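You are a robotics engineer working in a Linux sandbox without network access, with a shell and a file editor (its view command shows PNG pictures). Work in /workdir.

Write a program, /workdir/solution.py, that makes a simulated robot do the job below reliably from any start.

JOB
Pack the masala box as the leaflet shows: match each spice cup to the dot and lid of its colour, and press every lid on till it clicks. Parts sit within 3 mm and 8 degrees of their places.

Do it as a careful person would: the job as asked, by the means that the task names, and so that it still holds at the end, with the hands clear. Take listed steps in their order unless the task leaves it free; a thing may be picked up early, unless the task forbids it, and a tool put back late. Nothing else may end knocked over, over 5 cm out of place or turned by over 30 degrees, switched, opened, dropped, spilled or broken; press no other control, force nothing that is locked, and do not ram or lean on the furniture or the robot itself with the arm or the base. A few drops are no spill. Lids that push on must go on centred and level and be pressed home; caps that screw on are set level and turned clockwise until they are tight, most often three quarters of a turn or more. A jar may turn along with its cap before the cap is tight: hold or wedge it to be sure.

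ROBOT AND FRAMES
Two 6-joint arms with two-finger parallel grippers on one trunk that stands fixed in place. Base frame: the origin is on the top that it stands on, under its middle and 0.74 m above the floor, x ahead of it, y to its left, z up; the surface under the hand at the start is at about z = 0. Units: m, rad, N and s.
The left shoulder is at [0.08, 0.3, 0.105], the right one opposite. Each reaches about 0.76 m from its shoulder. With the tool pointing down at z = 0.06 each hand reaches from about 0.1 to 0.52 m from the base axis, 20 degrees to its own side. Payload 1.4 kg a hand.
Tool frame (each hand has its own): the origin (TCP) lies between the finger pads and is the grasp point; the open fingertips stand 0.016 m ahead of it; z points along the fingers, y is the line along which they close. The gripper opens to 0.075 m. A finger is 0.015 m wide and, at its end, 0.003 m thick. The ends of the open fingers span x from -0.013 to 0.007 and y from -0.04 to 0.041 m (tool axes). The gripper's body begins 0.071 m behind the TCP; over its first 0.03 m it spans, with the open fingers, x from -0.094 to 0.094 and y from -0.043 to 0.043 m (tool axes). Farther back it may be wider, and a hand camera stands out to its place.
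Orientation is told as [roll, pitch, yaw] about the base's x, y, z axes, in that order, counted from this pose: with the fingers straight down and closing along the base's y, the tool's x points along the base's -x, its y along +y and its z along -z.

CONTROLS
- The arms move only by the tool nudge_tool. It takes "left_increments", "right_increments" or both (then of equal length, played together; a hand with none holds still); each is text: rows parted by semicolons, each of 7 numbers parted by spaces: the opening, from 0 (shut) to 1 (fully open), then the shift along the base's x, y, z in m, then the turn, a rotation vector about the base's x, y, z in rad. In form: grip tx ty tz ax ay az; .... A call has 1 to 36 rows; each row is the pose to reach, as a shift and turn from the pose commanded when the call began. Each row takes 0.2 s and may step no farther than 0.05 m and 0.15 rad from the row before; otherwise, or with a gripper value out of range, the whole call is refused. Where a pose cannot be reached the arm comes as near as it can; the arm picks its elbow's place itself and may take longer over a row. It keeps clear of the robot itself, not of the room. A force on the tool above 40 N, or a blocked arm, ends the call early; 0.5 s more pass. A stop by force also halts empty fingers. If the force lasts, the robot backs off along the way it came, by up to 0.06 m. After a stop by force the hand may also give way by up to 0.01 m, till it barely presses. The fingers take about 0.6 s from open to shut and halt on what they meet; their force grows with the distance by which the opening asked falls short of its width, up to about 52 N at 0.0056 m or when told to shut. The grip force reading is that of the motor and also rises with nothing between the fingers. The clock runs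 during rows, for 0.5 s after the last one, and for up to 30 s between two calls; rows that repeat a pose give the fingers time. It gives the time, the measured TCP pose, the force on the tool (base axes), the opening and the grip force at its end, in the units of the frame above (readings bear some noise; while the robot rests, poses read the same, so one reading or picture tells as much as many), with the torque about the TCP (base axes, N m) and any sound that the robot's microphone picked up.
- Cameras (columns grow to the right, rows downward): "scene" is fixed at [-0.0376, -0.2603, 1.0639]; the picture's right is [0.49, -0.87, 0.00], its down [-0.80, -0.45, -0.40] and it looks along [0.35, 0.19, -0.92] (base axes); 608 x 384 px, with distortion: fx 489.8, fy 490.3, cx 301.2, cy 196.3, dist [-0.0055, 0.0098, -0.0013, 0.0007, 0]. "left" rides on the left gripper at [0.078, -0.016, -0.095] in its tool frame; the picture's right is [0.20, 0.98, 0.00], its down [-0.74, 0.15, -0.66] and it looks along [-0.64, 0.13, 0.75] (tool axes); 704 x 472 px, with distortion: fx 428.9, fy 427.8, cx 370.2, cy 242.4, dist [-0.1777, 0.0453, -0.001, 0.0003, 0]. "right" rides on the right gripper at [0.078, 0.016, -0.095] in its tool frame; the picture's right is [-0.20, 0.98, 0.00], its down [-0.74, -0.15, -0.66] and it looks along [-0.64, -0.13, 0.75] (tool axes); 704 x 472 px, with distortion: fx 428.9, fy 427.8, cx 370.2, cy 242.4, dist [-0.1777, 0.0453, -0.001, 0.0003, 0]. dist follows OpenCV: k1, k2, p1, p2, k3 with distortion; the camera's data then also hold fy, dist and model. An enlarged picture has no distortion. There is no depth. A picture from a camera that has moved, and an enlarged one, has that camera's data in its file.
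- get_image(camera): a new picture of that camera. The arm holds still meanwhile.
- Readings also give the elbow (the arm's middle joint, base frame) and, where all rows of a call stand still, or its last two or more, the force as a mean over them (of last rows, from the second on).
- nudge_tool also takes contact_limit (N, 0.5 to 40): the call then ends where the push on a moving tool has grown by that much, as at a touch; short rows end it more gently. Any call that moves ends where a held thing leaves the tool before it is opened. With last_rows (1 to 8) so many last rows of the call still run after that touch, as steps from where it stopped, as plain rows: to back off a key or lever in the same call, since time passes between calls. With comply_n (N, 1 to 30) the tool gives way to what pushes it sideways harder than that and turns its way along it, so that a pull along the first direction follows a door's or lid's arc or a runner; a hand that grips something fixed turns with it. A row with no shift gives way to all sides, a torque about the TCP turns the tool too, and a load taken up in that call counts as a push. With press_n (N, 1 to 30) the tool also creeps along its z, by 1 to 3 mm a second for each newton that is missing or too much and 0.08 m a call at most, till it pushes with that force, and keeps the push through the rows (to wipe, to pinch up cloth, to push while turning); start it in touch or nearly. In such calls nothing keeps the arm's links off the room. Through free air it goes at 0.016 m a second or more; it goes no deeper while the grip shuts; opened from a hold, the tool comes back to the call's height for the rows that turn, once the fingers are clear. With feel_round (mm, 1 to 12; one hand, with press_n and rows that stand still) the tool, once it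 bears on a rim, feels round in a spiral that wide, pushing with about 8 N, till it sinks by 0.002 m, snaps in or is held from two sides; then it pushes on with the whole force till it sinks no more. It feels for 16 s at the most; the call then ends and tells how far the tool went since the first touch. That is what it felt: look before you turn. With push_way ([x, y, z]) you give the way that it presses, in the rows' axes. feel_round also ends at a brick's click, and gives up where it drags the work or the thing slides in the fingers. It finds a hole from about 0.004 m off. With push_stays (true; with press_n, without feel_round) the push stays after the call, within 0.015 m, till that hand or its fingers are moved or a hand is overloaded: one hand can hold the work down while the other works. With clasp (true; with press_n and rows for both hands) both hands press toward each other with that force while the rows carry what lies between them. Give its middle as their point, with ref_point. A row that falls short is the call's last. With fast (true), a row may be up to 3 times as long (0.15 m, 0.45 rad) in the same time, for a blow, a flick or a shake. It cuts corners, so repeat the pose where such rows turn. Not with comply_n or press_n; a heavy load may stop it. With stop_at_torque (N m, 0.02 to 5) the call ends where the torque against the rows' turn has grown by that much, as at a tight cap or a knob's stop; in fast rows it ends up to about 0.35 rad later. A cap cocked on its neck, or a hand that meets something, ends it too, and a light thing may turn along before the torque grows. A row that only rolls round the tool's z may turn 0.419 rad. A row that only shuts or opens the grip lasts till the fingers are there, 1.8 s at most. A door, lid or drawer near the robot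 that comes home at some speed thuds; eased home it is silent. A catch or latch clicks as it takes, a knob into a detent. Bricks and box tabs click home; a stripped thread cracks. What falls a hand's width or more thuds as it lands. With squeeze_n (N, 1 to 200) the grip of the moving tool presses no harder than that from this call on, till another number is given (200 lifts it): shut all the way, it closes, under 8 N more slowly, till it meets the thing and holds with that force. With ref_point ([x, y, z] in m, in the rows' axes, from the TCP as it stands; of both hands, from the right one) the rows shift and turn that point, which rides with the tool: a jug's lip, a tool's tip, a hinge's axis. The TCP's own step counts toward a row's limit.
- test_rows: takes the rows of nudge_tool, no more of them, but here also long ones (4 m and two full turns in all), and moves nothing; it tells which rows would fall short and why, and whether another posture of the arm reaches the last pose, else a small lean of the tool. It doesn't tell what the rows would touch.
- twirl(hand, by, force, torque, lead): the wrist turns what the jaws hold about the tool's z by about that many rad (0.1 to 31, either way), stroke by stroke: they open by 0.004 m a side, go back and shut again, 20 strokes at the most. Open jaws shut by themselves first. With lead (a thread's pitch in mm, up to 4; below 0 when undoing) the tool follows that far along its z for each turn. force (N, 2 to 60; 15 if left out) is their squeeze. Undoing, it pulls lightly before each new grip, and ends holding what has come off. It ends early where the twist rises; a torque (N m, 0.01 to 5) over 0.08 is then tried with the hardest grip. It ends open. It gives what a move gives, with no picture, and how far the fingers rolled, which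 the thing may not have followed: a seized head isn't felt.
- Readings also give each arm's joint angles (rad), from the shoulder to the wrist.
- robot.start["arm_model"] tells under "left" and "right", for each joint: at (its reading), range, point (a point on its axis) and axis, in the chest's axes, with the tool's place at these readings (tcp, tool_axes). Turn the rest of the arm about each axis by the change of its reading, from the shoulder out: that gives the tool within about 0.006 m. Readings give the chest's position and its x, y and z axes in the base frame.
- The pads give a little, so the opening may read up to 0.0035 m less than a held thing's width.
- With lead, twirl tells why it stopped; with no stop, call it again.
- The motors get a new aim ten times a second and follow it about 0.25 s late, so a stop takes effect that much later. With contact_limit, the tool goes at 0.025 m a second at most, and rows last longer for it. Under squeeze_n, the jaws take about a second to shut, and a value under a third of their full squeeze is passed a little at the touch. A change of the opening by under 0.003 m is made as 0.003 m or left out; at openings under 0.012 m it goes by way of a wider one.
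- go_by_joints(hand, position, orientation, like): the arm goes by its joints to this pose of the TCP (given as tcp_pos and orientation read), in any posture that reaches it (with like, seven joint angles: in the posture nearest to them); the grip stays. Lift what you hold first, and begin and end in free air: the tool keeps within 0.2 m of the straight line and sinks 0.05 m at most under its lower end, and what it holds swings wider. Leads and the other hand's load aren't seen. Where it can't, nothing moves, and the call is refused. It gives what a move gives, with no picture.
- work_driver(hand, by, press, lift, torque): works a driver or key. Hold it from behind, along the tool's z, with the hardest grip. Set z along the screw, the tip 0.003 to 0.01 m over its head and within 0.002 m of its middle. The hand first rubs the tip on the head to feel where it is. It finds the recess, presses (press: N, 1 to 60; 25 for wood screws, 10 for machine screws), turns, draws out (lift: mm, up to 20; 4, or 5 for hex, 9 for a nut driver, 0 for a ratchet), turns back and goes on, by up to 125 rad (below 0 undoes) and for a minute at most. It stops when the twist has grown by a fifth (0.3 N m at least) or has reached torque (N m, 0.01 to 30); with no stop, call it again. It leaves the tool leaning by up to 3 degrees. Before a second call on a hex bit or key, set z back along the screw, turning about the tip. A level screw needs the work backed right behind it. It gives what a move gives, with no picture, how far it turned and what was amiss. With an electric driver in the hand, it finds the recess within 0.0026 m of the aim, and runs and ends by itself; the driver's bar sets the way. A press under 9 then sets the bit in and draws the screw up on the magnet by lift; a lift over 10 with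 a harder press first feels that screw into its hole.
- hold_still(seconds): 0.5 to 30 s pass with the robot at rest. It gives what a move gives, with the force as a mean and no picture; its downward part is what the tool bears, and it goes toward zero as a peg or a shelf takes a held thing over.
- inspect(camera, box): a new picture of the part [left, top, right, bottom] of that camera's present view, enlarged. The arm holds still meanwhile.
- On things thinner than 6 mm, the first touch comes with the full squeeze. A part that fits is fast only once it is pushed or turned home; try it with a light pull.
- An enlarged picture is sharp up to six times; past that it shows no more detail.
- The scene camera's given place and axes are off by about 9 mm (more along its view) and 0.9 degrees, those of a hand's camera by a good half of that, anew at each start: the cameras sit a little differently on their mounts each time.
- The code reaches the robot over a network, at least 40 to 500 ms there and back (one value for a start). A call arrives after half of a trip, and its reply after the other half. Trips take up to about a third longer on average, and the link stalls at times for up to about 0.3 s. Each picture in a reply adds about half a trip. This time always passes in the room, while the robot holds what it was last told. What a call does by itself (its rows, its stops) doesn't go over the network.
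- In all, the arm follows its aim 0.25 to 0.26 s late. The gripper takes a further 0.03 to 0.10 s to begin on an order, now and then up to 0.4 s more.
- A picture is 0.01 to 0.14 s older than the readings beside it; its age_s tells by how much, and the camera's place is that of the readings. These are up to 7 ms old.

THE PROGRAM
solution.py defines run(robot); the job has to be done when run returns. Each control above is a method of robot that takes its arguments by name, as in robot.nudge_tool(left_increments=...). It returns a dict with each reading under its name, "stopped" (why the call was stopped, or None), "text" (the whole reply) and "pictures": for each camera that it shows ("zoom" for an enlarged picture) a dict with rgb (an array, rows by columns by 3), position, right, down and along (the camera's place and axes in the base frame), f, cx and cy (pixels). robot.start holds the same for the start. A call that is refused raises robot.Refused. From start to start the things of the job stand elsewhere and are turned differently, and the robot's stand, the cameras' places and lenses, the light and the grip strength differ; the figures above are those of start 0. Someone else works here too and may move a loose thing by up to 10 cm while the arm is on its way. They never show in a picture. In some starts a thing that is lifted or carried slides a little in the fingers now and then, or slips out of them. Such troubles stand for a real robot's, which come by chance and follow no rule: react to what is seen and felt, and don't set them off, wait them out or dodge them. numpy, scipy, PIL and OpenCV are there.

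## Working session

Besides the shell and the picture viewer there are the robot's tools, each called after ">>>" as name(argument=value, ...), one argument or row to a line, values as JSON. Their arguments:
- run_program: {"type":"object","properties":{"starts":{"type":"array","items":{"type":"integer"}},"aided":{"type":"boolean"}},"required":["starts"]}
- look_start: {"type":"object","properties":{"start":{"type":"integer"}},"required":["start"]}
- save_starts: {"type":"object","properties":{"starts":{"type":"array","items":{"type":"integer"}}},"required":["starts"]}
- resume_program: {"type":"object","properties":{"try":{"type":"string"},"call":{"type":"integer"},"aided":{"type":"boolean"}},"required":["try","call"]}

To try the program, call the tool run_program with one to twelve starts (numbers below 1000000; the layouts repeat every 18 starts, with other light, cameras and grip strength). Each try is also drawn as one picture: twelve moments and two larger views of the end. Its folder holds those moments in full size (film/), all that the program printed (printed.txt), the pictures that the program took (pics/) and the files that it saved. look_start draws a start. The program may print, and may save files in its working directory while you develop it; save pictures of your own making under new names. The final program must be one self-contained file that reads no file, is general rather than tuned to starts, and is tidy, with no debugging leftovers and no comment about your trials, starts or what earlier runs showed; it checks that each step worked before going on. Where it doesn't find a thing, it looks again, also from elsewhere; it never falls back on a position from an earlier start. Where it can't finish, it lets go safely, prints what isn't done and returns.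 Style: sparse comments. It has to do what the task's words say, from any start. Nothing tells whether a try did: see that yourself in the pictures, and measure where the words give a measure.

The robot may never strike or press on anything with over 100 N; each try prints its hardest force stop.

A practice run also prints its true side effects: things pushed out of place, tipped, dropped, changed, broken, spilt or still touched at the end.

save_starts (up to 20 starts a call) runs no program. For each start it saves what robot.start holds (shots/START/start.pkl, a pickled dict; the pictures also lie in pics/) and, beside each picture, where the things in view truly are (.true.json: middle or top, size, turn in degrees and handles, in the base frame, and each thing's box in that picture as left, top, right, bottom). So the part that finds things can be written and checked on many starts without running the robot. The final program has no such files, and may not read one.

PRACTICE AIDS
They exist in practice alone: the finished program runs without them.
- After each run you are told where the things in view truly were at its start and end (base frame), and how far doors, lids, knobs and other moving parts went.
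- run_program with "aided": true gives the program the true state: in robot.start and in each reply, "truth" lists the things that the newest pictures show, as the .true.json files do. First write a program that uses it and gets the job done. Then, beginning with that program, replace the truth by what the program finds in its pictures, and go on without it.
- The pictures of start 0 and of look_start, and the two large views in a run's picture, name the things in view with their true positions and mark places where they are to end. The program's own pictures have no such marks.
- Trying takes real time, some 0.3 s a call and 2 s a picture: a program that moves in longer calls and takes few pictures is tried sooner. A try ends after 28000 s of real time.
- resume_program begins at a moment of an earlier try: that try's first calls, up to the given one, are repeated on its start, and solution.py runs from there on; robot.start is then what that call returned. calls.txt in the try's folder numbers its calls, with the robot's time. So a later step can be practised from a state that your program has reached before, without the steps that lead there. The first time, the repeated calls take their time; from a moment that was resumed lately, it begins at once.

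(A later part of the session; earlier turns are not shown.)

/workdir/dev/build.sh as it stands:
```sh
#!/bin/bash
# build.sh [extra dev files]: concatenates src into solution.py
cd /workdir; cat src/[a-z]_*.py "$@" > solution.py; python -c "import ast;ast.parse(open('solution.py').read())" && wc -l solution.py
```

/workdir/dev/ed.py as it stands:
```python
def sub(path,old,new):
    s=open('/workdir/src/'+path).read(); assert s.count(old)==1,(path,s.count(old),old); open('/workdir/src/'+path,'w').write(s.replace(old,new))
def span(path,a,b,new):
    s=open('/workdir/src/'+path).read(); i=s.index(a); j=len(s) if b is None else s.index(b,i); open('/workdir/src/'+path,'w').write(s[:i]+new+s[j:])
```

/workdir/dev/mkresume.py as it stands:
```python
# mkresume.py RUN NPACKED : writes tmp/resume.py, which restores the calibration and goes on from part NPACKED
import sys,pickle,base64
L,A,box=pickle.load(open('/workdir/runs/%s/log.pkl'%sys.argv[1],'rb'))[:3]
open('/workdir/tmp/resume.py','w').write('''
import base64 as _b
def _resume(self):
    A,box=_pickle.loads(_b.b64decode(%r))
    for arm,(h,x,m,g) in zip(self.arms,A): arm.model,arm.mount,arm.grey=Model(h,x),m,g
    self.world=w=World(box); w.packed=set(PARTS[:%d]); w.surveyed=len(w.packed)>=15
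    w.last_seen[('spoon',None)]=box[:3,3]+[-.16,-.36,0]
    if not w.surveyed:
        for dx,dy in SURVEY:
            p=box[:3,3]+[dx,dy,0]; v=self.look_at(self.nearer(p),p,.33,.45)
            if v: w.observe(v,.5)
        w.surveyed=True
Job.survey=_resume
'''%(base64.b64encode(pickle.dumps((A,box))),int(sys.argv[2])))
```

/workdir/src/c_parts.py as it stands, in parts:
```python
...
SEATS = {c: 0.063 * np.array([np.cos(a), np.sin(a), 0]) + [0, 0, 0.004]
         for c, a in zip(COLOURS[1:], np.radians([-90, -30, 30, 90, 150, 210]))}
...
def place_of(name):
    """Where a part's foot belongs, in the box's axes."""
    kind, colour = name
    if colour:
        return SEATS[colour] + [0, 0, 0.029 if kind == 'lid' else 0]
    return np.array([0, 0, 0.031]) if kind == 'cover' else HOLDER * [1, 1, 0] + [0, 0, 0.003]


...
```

```bash
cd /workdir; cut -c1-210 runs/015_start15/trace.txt
```

```text
   truth [('spice spoon', [0.271, -0.53, 0.059], -90.0, 0, [0.012, 0.106]), ('masala box', [0.431, -0.185, 0.032], -90.0, 0, [0.012, 0.052])]
 592.5 #3 observe ('spoon', None) ('q0.46 s0.80 p0.17', [273.8, -530.7, 12.4], 0)
 592.5 PLAN ('spoon', None) [ 273.8 -530.7   12.4] t0 0.4 right [12.  0.  0.] None
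   truth [('spice spoon', [0.271, -0.53, 0.059], -90.0, 0, [0.012, 0.106]), ('masala box', [0.431, -0.185, 0.032], -90.0, 0, [0.012, 0.052])]
 595.5 #5 observe ('spoon', None) ('q0.56 s0.82 p0.28', [272.8, -531.4, 11.9], 0)
 598.9 #7   settled [-0.3  0.5  0.4] [-0.1 -0.4  5.6]
 601.4 #8 {'squeeze_n': 20} None [] [-0.4  0.1 -0.2] w 23.9 15.8
   truth [('spice spoon', [0.272, -0.531, 0.089], -90.0, 1, [0.042, 0.136]), ('masala box', [0.431, -0.185, 0.032], -90.0, 0, [0.012, 0.052])]
 603.0 #10 load spoon q0.55 s0.75 p0.17 pt [-2.2 -0.3 -0. ] lean [12.2 -0.5] w 23.9
   truth [('spice spoon', [0.43, -0.292, 0.14], -90.0, 1, [0.093, 0.187])]
 606.7 #12 load spoon q0.58 s0.74 p0.19 pt [-2.1 -0.3 -0. ] lean [12.1 -0.7] w 23.9
 606.7 box q0.43 s0.44 p1.26 3 [ 4.1 -0.1 -0.4  1.9  1.1 -1.6]
   truth [('spice spoon', [0.431, -0.292, 0.093], -90.0, 1, [0.046, 0.14])]
 608.9 #14 load spoon q0.54 s0.74 p0.16 pt [-2.2 -0.2 -0. ] lean [12.1 -0.6] w 23.9
 608.9 box q0.42 s0.47 p1.60 1 [ 9.  -2.3  1.8 -0.1  0.1 -0.9]
 613.3 #19   settled [-0.3  0.  -0.8] [-0.4  1.8  0.9]
 616.0 #20 {'contact_limit': 12} None [] [1.5 0.6 4.7] w 23.9 15.6
 616.0   lowered, left 2.0
   truth [('spice spoon', [0.431, -0.292, 0.063], -90.0, 1, [0.016, 0.11])]
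 616.0 box q0.42 s0.50 p1.49 2 [ 7.3 -4.1  1.6  0.1 -0.1 -1.7]
 616.0 #21 load spoon q0.56 s0.58 p0.13 pt [-2.1 -0.5  0. ] lean [13.3 -1.2] w 23.9
 616.0 #21 SITS ('spoon', None) q0.56 s0.58 p0.13 [-1.8  0.   2.1] tilt [0.8 1.3 0. ]
   truth [('spice spoon', [0.432, -0.292, 0.063], -90.0, 0, [0.016, 0.11])]
 620.5 box q0.42 s0.46 p1.55 2 [ 1.2  0.3 -4.9 -1.5 -0.1 -0. ]
 620.5 #25 SITS ('spoon', None) q0.51 s0.80 p0.21 [ 1.1  1.  -0. ] tilt [0.2 0.3 0.1]
 623.0 end cpu 4 pics 7 calls 26 packed 16
```

```bash
cd /workdir && python - <<'E'
exec(open('/workdir/dev/ed.py').read())
sub('c_parts.py',"HOLDER * [1, 1, 0] + [0, 0, 0.003]","HOLDER * [1, 1, 0] + SEATS['yellow']")
E
python dev/mkresume.py 013_start0 15; dev/build.sh dev/trace.py tmp/resume.py
```

```text
1674 solution.py
```

>>> resume_program(
  try="013_start0",
  call=420,
  aided=true,
)

```text
start 0: the program ran to its end; ended at 640 s after 27 calls; force stops 0; side effects: none; picture: runs/016_start0/film.png
truly, at the start (base frame, m): turmeric cup middle [0.495, 0.119, 0.03], turned -111.0 degrees; chilli cup middle [0.354, 0.342, 0.026], turned 5.0 degrees; fennel cup middle [0.303, 0.238, 0.03], turned 50.0 degrees; salt cup middle [0.402, 0.075, 0.03], turned 14.0 degrees; mustard cup middle [0.534, 0.294, 0.03], turned -78.0 degrees; cumin cup middle [0.486, 0.22, 0.03], turned 98.0 degrees; coriander cup middle [0.205, 0.335, 0.025], turned 128.0 degrees; spice spoon middle [0.271, -0.43, 0.059], turned -90.0 degrees; spice cup lid middle [0.265, -0.07, 0.025], turned -90.0 degrees; spice cup lid middle [0.223, 0.141, 0.025], turned -78.0 degrees; spice cup lid middle [0.26, -0.21, 0.025], turned -131.0 degrees; spice cup lid middle [0.214, -0.405, 0.024], turned -172.0 degrees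; spice cup lid middle [0.32, 0.093, 0.025], turned -172.0 degrees; spice cup lid middle [0.214, 0.237, 0.024], turned 101.0 degrees; spice cup lid middle [0.265, 0.018, 0.025], turned -90.0 degrees; masala box lid middle [0.428, -0.35, 0.042], turned -90.0 degrees
truly, at the end (base frame, m): turmeric cup middle [0.43, -0.069, 0.034], turned -135.0 degrees; chilli cup middle [0.431, -0.134, 0.034], turned -109.0 degrees; fennel cup middle [0.484, -0.101, 0.034], turned -96.0 degrees; salt cup middle [0.485, -0.038, 0.034], turned -3.0 degrees; mustard cup middle [0.431, -0.008, 0.034], turned -147.0 degrees; cumin cup middle [0.375, -0.039, 0.034], turned 104.0 degrees; spice spoon middle [0.431, -0.191, 0.063], turned -90.0 degrees; spice cup lid middle [0.43, -0.069, 0.058], turned -108.0 degrees; spice cup lid middle [0.431, -0.134, 0.058], turned -121.0 degrees; spice cup lid middle [0.484, -0.101, 0.058], turned -131.0 degrees; spice cup lid middle [0.485, -0.038, 0.058], turned -32.0 degrees; spice cup lid middle [0.431, -0.008, 0.058], turned -172.0 degrees; spice cup lid middle [0.375, -0.039, 0.058], turned 152.0 degrees; spice cup lid middle [0.375, -0.101, 0.058], turned -115.0 degrees; masala box lid middle [0.43, -0.07, 0.073], turned -50.0 degrees; spice parts board middle [0.38, -0.07, 0.017], turned -90.0 degrees
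 639.8 end cpu 6 pics 7 calls 26 packed 16
```

```bash
cd /workdir && cut -c1-170 runs/016_start0/trace.txt
```

```text
   truth [('spice spoon', [0.271, -0.43, 0.059], -90.0, 0, [0.012, 0.106])]
 606.7 #3 observe ('spoon', None) ('q0.60 s0.80 p0.32', [263.0, -431.7, 12.2], 0)
 606.7 PLAN ('spoon', None) [ 263.  -431.7   12.2] t0 0.4 right [12.  0.  0.] None
   truth [('spice spoon', [0.271, -0.43, 0.059], -90.0, 0, [0.012, 0.106])]
 609.4 #5 observe ('spoon', None) ('q0.51 s0.82 p0.20', [262.5, -432.8, 11.9], 0)
 612.9 #7   settled [ 0.2 -0.8  0.3] [1.2 0.6 2.6]
 615.1 #8 {'squeeze_n': 20} None [] [1.  0.3 0.8] w 24.0 21.5
   truth [('spice spoon', [0.271, -0.431, 0.091], -90.0, 1, [0.044, 0.138])]
 616.7 #10 load spoon q0.48 s0.76 p0.12 pt [-0.8 -0.2 -0. ] lean [12.1 -0.2] w 24.0
   truth [('spice spoon', [0.431, -0.191, 0.141], -90.0, 1, [0.094, 0.189])]
 621.1 #12 load spoon q0.50 s0.76 p0.13 pt [-0.8 -0.2 -0. ] lean [12.3  0.1] w 24.0
 621.1 box q0.41 s0.37 p0.79 4 [ 3.1  0.5  4.   0.2  2.  -1.6]
   truth [('spice spoon', [0.431, -0.191, 0.096], -90.0, 0, [0.049, 0.143])]
 624.0 #14 load spoon q0.42 s0.76 p0.08 pt [-0.8 -0.3  0. ] lean [13.2 -0.9] w 24.0
 624.0 box q0.37 s0.40 p0.45 2 [ 7.6 -0.7  2.6 -0.5 -0.6 -2. ]
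 629.3 #19   settled [0.9 0.2 0.7] [ 1.4 -2.7 -0.7]
 631.9 #20 {'contact_limit': 12} None [] [3.5 1.8 4.8] w 24.0 20.6
 631.9   lowered, left 1.8
   truth [('spice spoon', [0.431, -0.192, 0.063], -90.0, 1, [0.016, 0.11])]
 631.9 box q0.34 s0.44 p0.34 2 [ 5.8 -1.1  2.8  0.5  0.6 -1.9]
 631.9 #21 load spoon q0.51 s0.58 p0.10 pt [-0.8 -0.3  0. ] lean [13.5 -1. ] w 24.0
 631.9 #21 SITS ('spoon', None) q0.51 s0.58 p0.10 [-2.   0.3  1. ] tilt [ 0.5  0.4 -0.3]
   truth [('spice spoon', [0.431, -0.191, 0.063], -90.0, 0, [0.016, 0.11])]
 636.5 box q0.35 s0.37 p0.52 4 [ 0.6  2.8 -2.1 -1.9 -0.3  0.1]
 636.5 #25 SITS ('spoon', None) q0.48 s0.82 p0.16 [ 1.   0.9 -0. ] tilt [-0.1 -1.3  0.1]
 639.8 end cpu 6 pics 7 calls 26 packed 16
```

```bash
cd /workdir && dev/build.sh dev/trace.py
```

```text
1661 solution.py
```

>>> run_program(
  starts=[20,21,22,26,29,30],
)

```text
start 20: the program ran to its end; ended at 1121 s after 662 calls; force stops 0; side effects: none; picture: runs/017_start20/film.png
truly, at the start (base frame, m): turmeric cup middle [0.45, 0.129, 0.03], turned 11.0 degrees; chilli cup middle [0.341, 0.393, 0.026], turned -153.0 degrees; fennel cup middle [0.433, 0.219, 0.03], turned 79.0 degrees; salt cup middle [0.363, 0.138, 0.03], turned 89.0 degrees; mustard cup middle [0.472, 0.302, 0.03], turned -134.0 degrees; cumin cup middle [0.16, 0.241, 0.027], turned 4.0 degrees; coriander cup middle [0.252, 0.258, 0.03], turned 169.0 degrees; spice spoon middle [0.221, -0.38, 0.059], turned -90.0 degrees; spice cup lid middle [0.186, -0.013, 0.025], turned -11.0 degrees; spice cup lid middle [0.172, 0.161, 0.025], turned 176.0 degrees; spice cup lid middle [0.157, -0.21, 0.021], turned -143.0 degrees; spice cup lid middle [0.19, -0.312, 0.025], turned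 -2.0 degrees; spice cup lid middle [0.215, -0.11, 0.025], turned -90.0 degrees; spice cup lid middle [0.187, 0.366, 0.024], turned -42.0 degrees; spice cup lid middle [0.215, 0.068, 0.025], turned -90.0 degrees; masala box lid middle [0.378, -0.3, 0.042], turned -90.0 degrees
truly, at the end (base frame, m): turmeric cup middle [0.382, -0.02, 0.034], turned -31.0 degrees; chilli cup middle [0.381, -0.083, 0.034], turned 92.0 degrees; fennel cup middle [0.435, -0.053, 0.034], turned 70.0 degrees; salt cup middle [0.436, 0.011, 0.034], turned 82.0 degrees; mustard cup middle [0.382, 0.043, 0.034], turned -153.0 degrees; cumin cup middle [0.327, 0.011, 0.034], turned 22.0 degrees; coriander cup middle [0.327, -0.051, 0.034], turned 180.0 degrees; spice cup lid middle [0.382, -0.02, 0.058], turned 12.0 degrees; spice cup lid middle [0.381, -0.083, 0.058], turned 134.0 degrees; spice cup lid middle [0.435, -0.053, 0.058], turned 0.0 degrees; spice cup lid middle [0.436, 0.011, 0.058], turned 29.0 degrees; spice cup lid middle [0.382, 0.043, 0.058], turned -60.0 degrees; spice cup lid middle [0.327, 0.011, 0.058], turned -74.0 degrees; spice cup lid middle [0.327, -0.051, 0.058], turned -89.0 degrees; masala box lid middle [0.381, -0.02, 0.073], turned -48.0 degrees; ghee pot middle [0.155, -0.875, 0.021], turned -90.0 degrees
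 250.4 #159 MISHAP ('cup', 'blue') it is not where it was
 292.5 #178 MISHAP ('cup', 'blue') it is not where it was
 327.9 #195 MISHAP ('cup', 'blue') it is not where it was
 366.1 #212 MISHAP ('cup', 'blue') it is not where it was
 403.0 #228 MISHAP ('cup', 'blue') it is not where it was
 446.6 #246 MISHAP ('cup', 'blue') it is not where it was
 497.2 #265 MISHAP ('cup', 'blue') it is not where it was
 536.2 #281 MISHAP ('cup', 'blue') it is not where it was
 613.8 #319 MISHAP ('cup', 'blue') it is not where it was
 650.6 #335 MISHAP ('cup', 'blue') it is not where it was
 858.7 #458 MISHAP ('lid', 'green') no hand reaches it
 862.0 #460 MISHAP ('lid', 'green') no hand reaches it
 863.3 #462 MISHAP ('lid', 'green') no hand reaches it
 864.5 #464 MISHAP ('lid', 'green') no hand reaches it
 865.7 #466 MISHAP ('lid', 'green') no hand reaches it
 867.0 #468 MISHAP ('lid', 'green') no hand reaches it
 868.2 #470 MISHAP ('lid', 'green') no hand reaches it
 869.5 #472 MISHAP ('lid', 'green') no hand reaches it
 873.6 #474 MISHAP ('lid', 'white') the robot is in its own way
1121.3 end cpu 221 pics 192 calls 643 packed 16

start 21: the program ran to its end; ended at 694 s after 445 calls; force stops 0; side effects: none; picture: runs/017_start21/film.png
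truly, at the start (base frame, m): turmeric cup middle [0.495, 0.15, 0.03], turned -90.0 degrees; chilli cup middle [0.204, 0.387, 0.025], turned 92.0 degrees; fennel cup middle [0.549, 0.316, 0.027], turned -167.0 degrees; salt cup middle [0.4, 0.15, 0.03], turned -90.0 degrees; mustard cup middle [0.285, 0.379, 0.03], turned -77.0 degrees; cumin cup middle [0.408, 0.375, 0.03], turned -87.0 degrees; coriander cup middle [0.4, 0.24, 0.03], turned -90.0 degrees; spice spoon middle [0.271, -0.38, 0.059], turned -90.0 degrees; spice cup lid middle [0.265, -0.02, 0.025], turned -90.0 degrees; spice cup lid middle [0.206, 0.181, 0.021], turned 60.0 degrees; spice cup lid middle [0.244, -0.258, 0.025], turned 78.0 degrees; spice cup lid middle [0.21, -0.39, 0.022], turned -18.0 degrees; spice cup lid middle [0.374, -0.208, 0.025], turned -79.0 degrees; spice cup lid middle [0.305, 0.236, 0.025], turned -95.0 degrees; spice cup lid middle [0.207, 0.089, 0.021], turned -10.0 degrees; masala box lid middle [0.409, -0.399, 0.042], turned 94.0 degrees
truly, at the end (base frame, m): turmeric cup middle [0.432, -0.019, 0.034], turned -114.0 degrees; chilli cup middle [0.432, -0.081, 0.034], turned -97.0 degrees; fennel cup middle [0.487, -0.05, 0.034], turned 83.0 degrees; salt cup middle [0.487, 0.013, 0.034], turned -87.0 degrees; mustard cup middle [0.432, 0.045, 0.034], turned -149.0 degrees; cumin cup middle [0.378, 0.012, 0.034], turned -103.0 degrees; coriander cup middle [0.377, -0.05, 0.034], turned -81.0 degrees; spice spoon middle [0.433, -0.14, 0.063], turned -89.0 degrees; spice cup lid middle [0.432, -0.019, 0.058], turned -108.0 degrees; spice cup lid middle [0.432, -0.081, 0.058], turned 15.0 degrees; spice cup lid middle [0.487, -0.05, 0.058], turned 114.0 degrees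; spice cup lid middle [0.487, 0.013, 0.058], turned 139.0 degrees; spice cup lid middle [0.432, 0.045, 0.058], turned -52.0 degrees; spice cup lid middle [0.378, 0.012, 0.058], turned -122.0 degrees; spice cup lid middle [0.377, -0.05, 0.058], turned -43.0 degrees; masala box lid middle [0.432, -0.019, 0.073], turned 146.0 degrees
 694.2 end cpu 83 pics 103 calls 428 packed 16

start 22: the program ran to its end; ended at 596 s after 445 calls; force stops 0; side effects: none; picture: runs/017_start22/film.png
truly, at the start (base frame, m): turmeric cup middle [0.479, 0.091, 0.03], turned -170.0 degrees; chilli cup middle [0.421, 0.327, 0.03], turned -94.0 degrees; fennel cup middle [0.495, 0.19, 0.03], turned -90.0 degrees; salt cup middle [0.4, 0.1, 0.03], turned -90.0 degrees; mustard cup middle [0.528, 0.259, 0.03], turned 8.0 degrees; cumin cup middle [0.298, 0.157, 0.03], turned 89.0 degrees; coriander cup middle [0.21, 0.106, 0.027], turned 121.0 degrees; spice spoon middle [0.271, -0.43, 0.059], turned -90.0 degrees; spice cup lid middle [0.267, -0.047, 0.025], turned -93.0 degrees; spice cup lid middle [0.401, 0.19, 0.025], turned -44.0 degrees; spice cup lid middle [0.214, -0.241, 0.023], turned -160.0 degrees; spice cup lid middle [0.265, -0.16, 0.025], turned -90.0 degrees; spice cup lid middle [0.273, 0.336, 0.024], turned -58.0 degrees; spice cup lid middle [0.206, 0.239, 0.021], turned 20.0 degrees; masala box lid middle [0.463, -0.449, 0.04], turned -162.0 degrees; masala box middle [0.43, -0.084, 0.032], turned -90.0 degrees
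truly, at the end (base frame, m): turmeric cup middle [0.432, -0.069, 0.034], turned 172.0 degrees; chilli cup middle [0.431, -0.132, 0.034], turned -160.0 degrees; fennel cup middle [0.486, -0.102, 0.034], turned -179.0 degrees; salt cup middle [0.486, -0.039, 0.034], turned -87.0 degrees; mustard cup middle [0.432, -0.006, 0.034], turned -57.0 degrees; cumin cup middle [0.377, -0.038, 0.034], turned 113.0 degrees; coriander cup middle [0.377, -0.1, 0.034], turned 156.0 degrees; spice spoon middle [0.432, -0.19, 0.063], turned -90.0 degrees; spice cup lid middle [0.432, -0.069, 0.058], turned -112.0 degrees; spice cup lid middle [0.431, -0.132, 0.058], turned -110.0 degrees; spice cup lid middle [0.486, -0.102, 0.058], turned -17.0 degrees; spice cup lid middle [0.486, -0.039, 0.058], turned 116.0 degrees; spice cup lid middle [0.432, -0.006, 0.058], turned -86.0 degrees; spice cup lid middle [0.377, -0.038, 0.058], turned -118.0 degrees; spice cup lid middle [0.377, -0.1, 0.058], turned -86.0 degrees; masala box lid middle [0.431, -0.07, 0.073], turned -110.0 degrees
 595.6 end cpu 69 pics 102 calls 427 packed 16

start 26: the program ran to its end; ended at 517 s after 422 calls; force stops 0; side effects: none; picture: runs/017_start26/film.png
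truly, at the start (base frame, m): turmeric cup middle [0.495, 0.4, 0.03], turned -90.0 degrees; chilli cup middle [0.4, 0.58, 0.03], turned -90.0 degrees; fennel cup middle [0.495, 0.49, 0.03], turned -90.0 degrees; salt cup middle [0.4, 0.4, 0.03], turned -90.0 degrees; mustard cup middle [0.495, 0.58, 0.03], turned -90.0 degrees; cumin cup middle [0.203, 0.509, 0.025], turned 76.0 degrees; coriander cup middle [0.407, 0.51, 0.03], turned 5.0 degrees; spice spoon middle [0.271, -0.13, 0.059], turned -90.0 degrees; spice cup lid middle [0.249, 0.291, 0.025], turned 49.0 degrees; spice cup lid middle [0.313, 0.478, 0.025], turned -172.0 degrees; spice cup lid middle [0.265, 0.05, 0.025], turned -90.0 degrees; spice cup lid middle [0.228, -0.029, 0.025], turned 1.0 degrees; spice cup lid middle [0.273, 0.151, 0.025], turned 83.0 degrees; spice cup lid middle [0.313, 0.588, 0.025], turned -98.0 degrees; spice cup lid middle [0.207, 0.398, 0.021], turned 80.0 degrees; masala box lid middle [0.448, -0.119, 0.042], turned 6.0 degrees
truly, at the end (base frame, m): turmeric cup middle [0.433, 0.228, 0.034], turned -111.0 degrees; chilli cup middle [0.433, 0.165, 0.034], turned 140.0 degrees; fennel cup middle [0.487, 0.197, 0.034], turned -124.0 degrees; salt cup middle [0.488, 0.26, 0.034], turned -62.0 degrees; mustard cup middle [0.433, 0.291, 0.034], turned 167.0 degrees; cumin cup middle [0.379, 0.26, 0.034], turned 37.0 degrees; spice spoon middle [0.434, 0.109, 0.063], turned -90.0 degrees; spice cup lid middle [0.433, 0.228, 0.058], turned 23.0 degrees; spice cup lid middle [0.433, 0.165, 0.058], turned 133.0 degrees; spice cup lid middle [0.487, 0.197, 0.058], turned -49.0 degrees; spice cup lid middle [0.488, 0.26, 0.058], turned 60.0 degrees; spice cup lid middle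 [0.433, 0.291, 0.058], turned 117.0 degrees; spice cup lid middle [0.379, 0.26, 0.058], turned -150.0 degrees; spice cup lid middle [0.379, 0.198, 0.058], turned 71.0 degrees; masala box lid middle [0.433, 0.229, 0.073], turned 43.0 degrees; ghee pot middle [0.205, -0.625, 0.021], turned -90.0 degrees
 517.0 end cpu 69 pics 95 calls 406 packed 16

start 29: the program ran to its end; ended at 66 s after 39 calls; force stops 0; side effects: none; picture: runs/017_start29/film.png
truly, at the start (base frame, m): turmeric cup middle [0.495, 0.0, 0.03], turned -90.0 degrees; chilli cup middle [0.397, 0.227, 0.03], turned 17.0 degrees; fennel cup middle [0.484, 0.094, 0.03], turned -180.0 degrees; salt cup middle [0.4, 0.0, 0.03], turned -90.0 degrees; mustard cup middle [0.521, 0.19, 0.03], turned -159.0 degrees; cumin cup middle [0.305, 0.0, 0.03], turned -90.0 degrees; coriander cup middle [0.403, 0.076, 0.03], turned -97.0 degrees; spice cup lid middle [0.259, -0.13, 0.025], turned 52.0 degrees; spice cup lid middle [0.29, 0.122, 0.025], turned -118.0 degrees; spice cup lid middle [0.32, -0.352, 0.025], turned 178.0 degrees; spice cup lid middle [0.214, -0.482, 0.023], turned -81.0 degrees; spice cup lid middle [0.229, -0.31, 0.025], turned 90.0 degrees; spice cup lid middle [0.224, 0.224, 0.021], turned 48.0 degrees; spice cup lid middle [0.209, -0.017, 0.022], turned 115.0 degrees; masala box lid middle [0.45, -0.548, 0.041], turned -158.0 degrees; masala box middle [0.43, -0.184, 0.032], turned -90.0 degrees
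truly, at the end (base frame, m): turmeric cup middle [0.495, 0.0, 0.03], turned -90.0 degrees; chilli cup middle [0.397, 0.227, 0.03], turned 17.0 degrees; fennel cup middle [0.484, 0.094, 0.03], turned -180.0 degrees; salt cup middle [0.4, 0.0, 0.03], turned -90.0 degrees; mustard cup middle [0.521, 0.19, 0.03], turned -159.0 degrees; cumin cup middle [0.305, 0.0, 0.03], turned -90.0 degrees; coriander cup middle [0.403, 0.076, 0.03], turned -97.0 degrees; spice cup lid middle [0.259, -0.13, 0.025], turned 52.0 degrees; spice cup lid middle [0.29, 0.122, 0.025], turned -118.0 degrees; spice cup lid middle [0.32, -0.352, 0.025], turned 178.0 degrees; spice cup lid middle [0.229, -0.31, 0.025], turned 90.0 degrees; spice cup lid middle [0.224, 0.224, 0.021], turned 48.0 degrees; spice cup lid middle [0.209, -0.017, 0.022], turned 115.0 degrees; masala box lid middle [0.45, -0.548, 0.041], turned -158.0 degrees; masala box middle [0.43, -0.184, 0.032], turned -90.0 degrees; spice parts board middle [0.38, -0.17, 0.017], turned -90.0 degrees
  29.3 #18 MISHAP None there is no free way
  65.3 #39 MISHAP None there is no free way
  65.3 #39 MISHAP None there is no free way
Not done: the yellow cup, the red cup, the green cup, the white cup, the black cup, the blue cup, the orange cup, the yellow lid, the red lid, the green lid, the white lid, the black lid, the blue lid, the orange lid, the glass lid, the spoon. Stopped because of there is no free way.
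  65.3 #39 MISHAP None there is no free way
  65.3 #39 MISHAP None there is no free way
  65.3 #39 MISHAP None there is no free way
Not done: the hands are not clear, as there is no free way.
  65.3 end cpu 8 pics 17 calls 39 packed 0

start 30: the program ran to its end; ended at 579 s after 434 calls; force stops 0; side effects: none; picture: runs/017_start30/film.png
truly, at the start (base frame, m): chilli cup middle [0.422, 0.171, 0.03], turned 161.0 degrees; fennel cup middle [0.505, 0.123, 0.03], turned -10.0 degrees; salt cup middle [0.405, -0.013, 0.03], turned -141.0 degrees; mustard cup middle [0.516, 0.246, 0.025], turned 116.0 degrees; cumin cup middle [0.305, 0.0, 0.03], turned -90.0 degrees; coriander cup middle [0.425, 0.094, 0.03], turned 91.0 degrees; spice spoon middle [0.271, -0.53, 0.059], turned -90.0 degrees; spice cup lid middle [0.229, 0.105, 0.025], turned 101.0 degrees; spice cup lid middle [0.265, -0.35, 0.025], turned -90.0 degrees; spice cup lid middle [0.249, -0.435, 0.025], turned 114.0 degrees; spice cup lid middle [0.221, -0.27, 0.025], turned 115.0 degrees; spice cup lid middle [0.289, 0.224, 0.025], turned -167.0 degrees; spice cup lid middle [0.208, -0.098, 0.022], turned -103.0 degrees; masala box lid middle [0.427, -0.531, 0.042], turned 80.0 degrees; masala box middle [0.43, -0.184, 0.032], turned -90.0 degrees; spice parts board middle [0.38, -0.17, 0.017], turned -90.0 degrees
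truly, at the end (base frame, m): turmeric cup middle [0.433, -0.169, 0.034], turned -105.0 degrees; chilli cup middle [0.433, -0.233, 0.034], turned 135.0 degrees; fennel cup middle [0.488, -0.201, 0.034], turned -143.0 degrees; salt cup middle [0.487, -0.137, 0.034], turned -142.0 degrees; mustard cup middle [0.434, -0.106, 0.034], turned 84.0 degrees; spice spoon middle [0.433, -0.29, 0.063], turned -90.0 degrees; spice cup lid middle [0.433, -0.169, 0.058], turned -14.0 degrees; spice cup lid middle [0.433, -0.233, 0.058], turned 44.0 degrees; spice cup lid middle [0.488, -0.201, 0.058], turned -52.0 degrees; spice cup lid middle [0.487, -0.137, 0.058], turned 160.0 degrees; spice cup lid middle [0.434, -0.106, 0.058], turned 162.0 degrees; spice cup lid middle [0.379, -0.137, 0.058], turned 153.0 degrees; spice cup lid middle [0.378, -0.201, 0.058], turned -137.0 degrees; masala box lid middle [0.432, -0.169, 0.073], turned 132.0 degrees; spice parts board middle [0.38, -0.17, 0.017], turned -90.0 degrees; masala box middle [0.432, -0.184, 0.032], turned -90.0 degrees
 578.5 end cpu 76 pics 102 calls 416 packed 16
```

```bash
cd /workdir; wc -l src/*; cat src/a_geometry.py src/b_kinematics.py src/c_parts.py
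```

```text
   84 src/a_geometry.py
   94 src/b_kinematics.py
  101 src/c_parts.py
  139 src/d_view.py
  259 src/e_find.py
  103 src/f_space.py
  134 src/g_world.py
  162 src/h_arm.py
   93 src/i_plan.py
  166 src/j_scout.py
  257 src/k_job.py
 1592 total
"""Packs the masala box: seven cups, their lids, the glass lid and the spoon."""
from collections import namedtuple

import cv2
import numpy as np
from scipy.optimize import least_squares
from scipy.spatial.transform import Rotation

UP = np.array([0.0, 0.0, 1.0])
DOWN = np.diag([-1.0, 1.0, -1.0])


# ---------------------------------------------------------------- geometry

def rx(a):
    c, s = np.cos(a), np.sin(a)
    return np.array([[1, 0, 0], [0, c, -s], [0, s, c]])


def ry(a):
    c, s = np.cos(a), np.sin(a)
    return np.array([[c, 0, s], [0, 1, 0], [-s, 0, c]])


def rz(a):
    c, s = np.cos(a), np.sin(a)
    return np.array([[c, -s, 0], [s, c, 0], [0, 0, 1]])


def rot(v):
    return cv2.Rodrigues(np.array(v, float))[0]


def rotvec(R):
    return Rotation.from_matrix(R).as_rotvec()


def pose(R, p):
    T = np.eye(4)
    T[:3, :3], T[:3, 3] = R, p
    return T


def shift(*p):
    return pose(np.eye(3), p)


def lifted(T, height):
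    return shift(0, 0, height) @ T


def inv(T):
    return pose(T[:3, :3].T, -T[:3, :3].T @ T[:3, 3])


def apply(T, pts):
    return np.asarray(pts) @ T[:3, :3].T + T[:3, 3]


def moved(T, x):
    """T turned about its own origin by x[:3] and shifted by x[3:], in base axes."""
    return pose(rot(x[:3]) @ T[:3, :3], T[:3, 3] + x[3:])


def between(A, B):
    return np.r_[rotvec(B[:3, :3] @ A[:3, :3].T), B[:3, 3] - A[:3, 3]]


def norm(v):
    return np.linalg.norm(v, axis=-1)


def unit(v):
    return np.asarray(v, float) / np.maximum(norm(v), 1e-12)[..., None]


def tilt(T):
    return float(np.arccos(np.clip(T[2, 2], -1, 1)))


def grid(*axes):
    return np.stack(np.meshgrid(*axes, indexing='ij'), -1).reshape(-1, len(axes))


# ---------------------------------------------------------------- arm and gripper

SIDE = {'left': 1.0, 'right': -1.0}
Q_LOW = np.array([-2.583, -1.535, 0.035, -1.535, 0.035, -2.059])
Q_HIGH = np.array([3.019, 2.059, 3.054, 1.535, 3.106, 2.059])
UPPER, FORE, FORE_BEND = 0.264, float(np.hypot(0.245, 0.06)), float(np.arctan2(0.06, 0.245))
WRIST, HAND = 0.074, np.array([-0.044, 0.0, -0.1663])
OPEN = 0.075
MOUNT = {'left': pose(rot([-0.5992, -0.4877, 1.3036]), [0.078, -0.016, -0.095]),
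         'right': pose(rot([-0.5148, -0.6326, 1.69]), [0.078, 0.016, -0.095])}
PAD = np.array([0, 0, 0.01])
FINGER_FRONT = 0.007
# Rows of a finger's wedge: tool z, x of its back edge, thickness.
FINGER = np.array([[0.016, -0.0038, 0.0026], [0.008, -0.0122, 0.004], [0.0, -0.0198, 0.0055],
                   [-0.012, -0.0292, 0.0079], [-0.022, -0.0372, 0.0121], [-0.032, -0.052, 0.0164],
                   [-0.048, -0.096, 0.027], [-0.071, -0.096, 0.027]])


def tool_axes(yaw, pitch):
    """Fingers down, leaning outward by pitch toward the heading yaw."""
    return rz(yaw) @ ry(-pitch) @ DOWN


def heading(hand, p):
    return float(np.arctan2(p[1] - 0.3 * SIDE[hand], p[0] - 0.06))


def fk(hand, q):
    s = SIDE[hand]
    R0 = rz(-s * q[0])
    R1 = R0 @ ry(q[1])
    R2 = R1 @ ry(q[2] - np.pi / 2)
    R3 = R2 @ ry(q[3] - np.pi / 2)
    R5 = R3 @ rx(s * (q[4] - np.pi / 2)) @ rz(s * q[5])
    wrist = R0 @ [0.02, 0, 0] + R1 @ [0, 0, UPPER] + R2 @ [0.245, 0, 0.06] + R3 @ [0, 0, -WRIST]
    return pose(R5 @ DOWN, wrist + R5 @ HAND + [0.06, 0.3 * s, 0.105])


def ik(hand, T):
    """Joint angles for one pose or a stack of poses; NaN where out of reach."""
    s = SIDE[hand]
    R = T[..., :3, :3] @ DOWN
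    w = T[..., :3, 3] - R @ HAND - [0.06, 0.3 * s, 0.105]
    yaw = np.arctan2(w[..., 1], w[..., 0])
    cos, sin = np.cos(yaw)[..., None], np.sin(yaw)[..., None]
    ahead, across = cos * R[..., 0, :] + sin * R[..., 1, :], cos * R[..., 1, :] - sin * R[..., 0, :]
    roll = np.arcsin(np.clip(-across[..., 2], -1, 1))
    pitch = np.arctan2(ahead[..., 2], R[..., 2, 2])
    r, h = norm(w[..., :2]) - 0.02 + WRIST * np.sin(pitch), w[..., 2] + WRIST * np.cos(pitch)
    d = np.hypot(r, h)
    with np.errstate(invalid='ignore'):
        q1 = np.arctan2(r, h) - np.arccos((d * d + UPPER ** 2 - FORE ** 2) / (2 * d * UPPER))
        q2 = np.arccos((d * d - UPPER ** 2 - FORE ** 2) / (2 * UPPER * FORE)) + FORE_BEND
    spin = np.arctan2(across[..., 0], across[..., 1])
    return np.stack([-s * yaw, q1, q2, pitch - q1 - q2 + np.pi, np.pi / 2 + s * roll, s * spin], -1)


def read_pose(reply, hand):
    return pose(Rotation.from_euler('xyz', reply[hand + '_orientation']).as_matrix() @ DOWN, reply[hand + '_tcp_pos'])


class Model:
    """Where a hand truly is for its readings: joint offsets, sag under gravity and the lean of the arm's foot."""
    MEAN = np.array([0, 6, 6, 0, 0, 0, 0, -16, 0, 4, 0, 0, 0, 0, 0, 0, 0, -2.4, 16]) / 1000
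    SPREAD = np.array([8, 3, 4, 40, 30, 30, 3.5, 3, 1, 9, 2, 1.5, 1, 1, 1, 0.3, 0.5, 0.5, 18]) / 1000

    def __init__(self, hand, x=MEAN):
        self.hand, self.x = hand, x
        foot = shift(0.06, 0.3 * SIDE[hand], 0)
        self.foot = moved(foot, x[6:12]) @ inv(foot)
        self.wrist = pose(rot(x[12:15]), x[15:18])

    def slack(self, q):
        fore = q[..., 1] + q[..., 2] - np.pi / 2
        hand = -0.15 * np.sin(fore + q[..., 3] - np.pi / 2)
        elbow = 0.245 * np.cos(fore) + 0.06 * np.sin(fore) + 0.7 * hand
        shoulder = 1.3 * UPPER * np.sin(q[..., 1]) + elbow
        return self.x[:6] + np.stack([0 * hand, 0.012 * shoulder, self.x[18] * elbow, 0.087 * hand,
                                      0.0127 * np.cos(q[..., 4]), 0 * hand], -1)

    def tool(self, q):
        return self.foot @ fk(self.hand, q + self.slack(q)) @ self.wrist

    def joints(self, T):
        q = ik(self.hand, inv(self.foot) @ T @ inv(self.wrist))
        return q - self.slack(q - self.slack(q))

    def ease(self, T):
        """How far (rad) the joints stay from their limits and the elbow from being stretched."""
        q = self.joints(T)
        room = np.minimum(np.minimum(q - Q_LOW, Q_HIGH - q).min(-1), (q[..., 2] - FORE_BEND - 0.3) / 2)
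        return np.nan_to_num(room, nan=-1.0)


# ---------------------------------------------------------------- the parts

COLOURS = ['yellow', 'red', 'green', 'white', 'black', 'blue', 'orange']
SEATS = {c: 0.063 * np.array([np.cos(a), np.sin(a), 0]) + [0, 0, 0.004]
         for c, a in zip(COLOURS[1:], np.radians([-90, -30, 30, 90, 150, 210]))}
SEATS['yellow'] = np.array([0, 0, 0.004])
PAINTS = COLOURS + ['teak']
HOLDER = np.array([0, -0.122, 0.028])
BOARD, TALLEST = 0.012, 0.106

# All measures are from a part's foot. A Drum is an upright cylinder. A Ring is an edge that shows in pictures: the
# 'far' or 'near' half or 'all' of a level circle, a 'hole', the 'flanks' of a cylinder, or an upright 'oval'.
Drum = namedtuple('Drum', 'radius bottom top hollow centre opaque', defaults=(False, (0.0, 0.0), True))
Ring = namedtuple('Ring', 'form radius z colour trust height centre', defaults=(None, 1.0, 0.0, (0.0, 0.0)))
Shape = namedtuple('Shape', 'drums rings')


def shape_of(kind, colour=None):
    if kind == 'cup':
        return Shape([Drum(0.026, 0, 0.036, True)],
                     [Ring('far', 0.02575, 0.036, colour), Ring('near', 0.025, 0.036),
                      Ring('near', 0.0255, 0.002, colour, 0.3), Ring('flanks', 0.026, 0.004, colour, 1.0, 0.031),
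                      Ring('far', 0.0245, 0.021, None, 0.05)])
    if kind == 'lid':
        return Shape([Drum(0.029, 0, 0.0092), Drum(0.007, 0.0092, 0.026)],
                     [Ring('far', 0.0291, 0.0092, colour), Ring('near', 0.0292, 0.0092),
                      Ring('near', 0.0289, -0.0005, colour, 0.5), Ring('flanks', 0.029, 0, colour, 1.0, 0.009),
                      Ring('all', 0.0062, 0.026, None, 0.2), Ring('near', 0.0066, 0.0093, None, 0.3),
                      Ring('flanks', 0.007, 0.01, None, 0.5, 0.015)])
    if kind == 'cover':
        return Shape([Drum(0.103, 0, 0.011, True), Drum(0.0995, 0.011, 0.0335, True), Drum(0.0135, 0.0335, 0.0595),
                      Drum(0.0865, 0.031, 0.034, True), Drum(0.0995, 0.031, 0.0335, opaque=False)],
                     [Ring('hole', 0.0856, 0.0341, 'white'), Ring('near', 0.0995, 0.0293, None, 0.2),
                      Ring('far', 0.0972, 0.0342, 'white', 0.5), Ring('near', 0.10275, 0.0105, None, 0.3),
                      Ring('flanks', 0.0135, 0.037, 'black', 2.0, 0.02), Ring('far', 0.012, 0.0593, 'black', 2.0)])
    if kind == 'spoon':
        return Shape([Drum(0.0038, 0, 0.0663), Drum(0.0125, 0.062, 0.094, opaque=False)],
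                     [Ring('flanks', 0.0038, 0.003, 'teak', 1.0, 0.058), Ring('near', 0.0032, 0, 'teak', 2.0),
                      Ring('near', 0.0038, 0.0663, None, 2.0),
                      Ring('oval', 0.0127, 0.0778, 'teak', 1.0, 0.0162, (-0.0011, 0.0))])
    if kind == 'stub':
        return Shape([Drum(0.0137, 0, 0.023)],
                     [Ring('far', 0.0137, 0.023, 'teak'), Ring('near', 0.0137, 0.023), Ring('near', 0.0137, 0, 'teak'),
                      Ring('near', 0.0057, 0.023, None, 2.0), Ring('flanks', 0.0137, 0, 'teak', 1.0, 0.023)])
    if kind == 'holder':
        return Shape([Drum(0.008, 0, HOLDER[2])],
                     [Ring('all', 0.008, HOLDER[2], None, 3.0), Ring('hole', 0.0056, HOLDER[2], None, 3.0)])
    return joined(Shape([Drum(0.1, 0, 0.04, True)],
                        [Ring('far', 0.0995, 0.04, None, 0.5), Ring('near', 0.0985, 0.0396, None, 0.2)]),
                  shape_of('holder'), HOLDER * [1, 1, 0])


def joined(shape, other, p=(0, 0, 0)):
    """A shape with another one added at p."""
    drums = [d._replace(bottom=d.bottom + p[2], top=d.top + p[2], centre=np.add(d.centre, p[:2])) for d in other.drums]
    rings = [r._replace(z=r.z + p[2], centre=np.add(r.centre, p[:2])) for r in other.rings]
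    return Shape(shape.drums + drums, shape.rings + rings)


def box_shape(packed=()):
    """The box with the parts that are in it."""
    shape = shape_of('box')
    for colour, seat in SEATS.items():
        if ('cup', colour) not in packed:
            shape = joined(shape, Shape([], [Ring('all', 0.0199, 0, colour)]), seat)
    for name in sorted(packed, key=str):
        if name[0] != 'spoon':
            shape = joined(shape, shape_of(*name), place_of(name))
    return shape


def place_of(name):
    """Where a part's foot belongs, in the box's axes."""
    kind, colour = name
    if colour:
        return SEATS[colour] + [0, 0, 0.029 if kind == 'lid' else 0]
    return np.array([0, 0, 0.031]) if kind == 'cover' else HOLDER * [1, 1, 0] + SEATS['yellow']


def solids(shape, T):
    """Rows of origin, axis, radius, bottom, top, hollow, opaque."""
    return np.array([[*apply(T, [*d.centre, 0]), *T[:3, 2], d.radius, d.bottom, d.top, d.hollow, d.opaque]
                     for d in shape.drums])


def hidden(pts, eye, S, grow):
    """Which points the solids hide from the eye."""
    S = S[S[:, 10] > 0]
    rel, d = pts[:, None] - S[:, :3], eye - pts
    pz, dz = (rel * S[:, 3:6]).sum(-1), d @ S[:, 3:6].T + 1e-12
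    a = np.maximum((d * d).sum(-1)[:, None] - dz ** 2, 1e-12)
    b = (rel * d[:, None]).sum(-1) - pz * dz
    disc = b * b - a * ((rel * rel).sum(-1) - pz ** 2 - (S[:, 6] + grow) ** 2)
    root = np.sqrt(np.maximum(disc, 0))
    t0, t1 = (-b - root) / a, (-b + root) / a
    u0, u1 = (S[:, 7] - grow - pz) / dz, (S[:, 8] + grow - pz) / dz
    lo, hi = np.maximum(np.minimum(u0, u1), 0), np.minimum(np.maximum(u0, u1), 1)
    wall = ((t0 > lo) & (t0 < hi)) | ((t1 > lo) & (t1 < hi))
    return ((disc > 0) & np.where(S[:, 9] > 0, wall, np.maximum(t0, lo) < np.minimum(t1, hi))).any(1)
```

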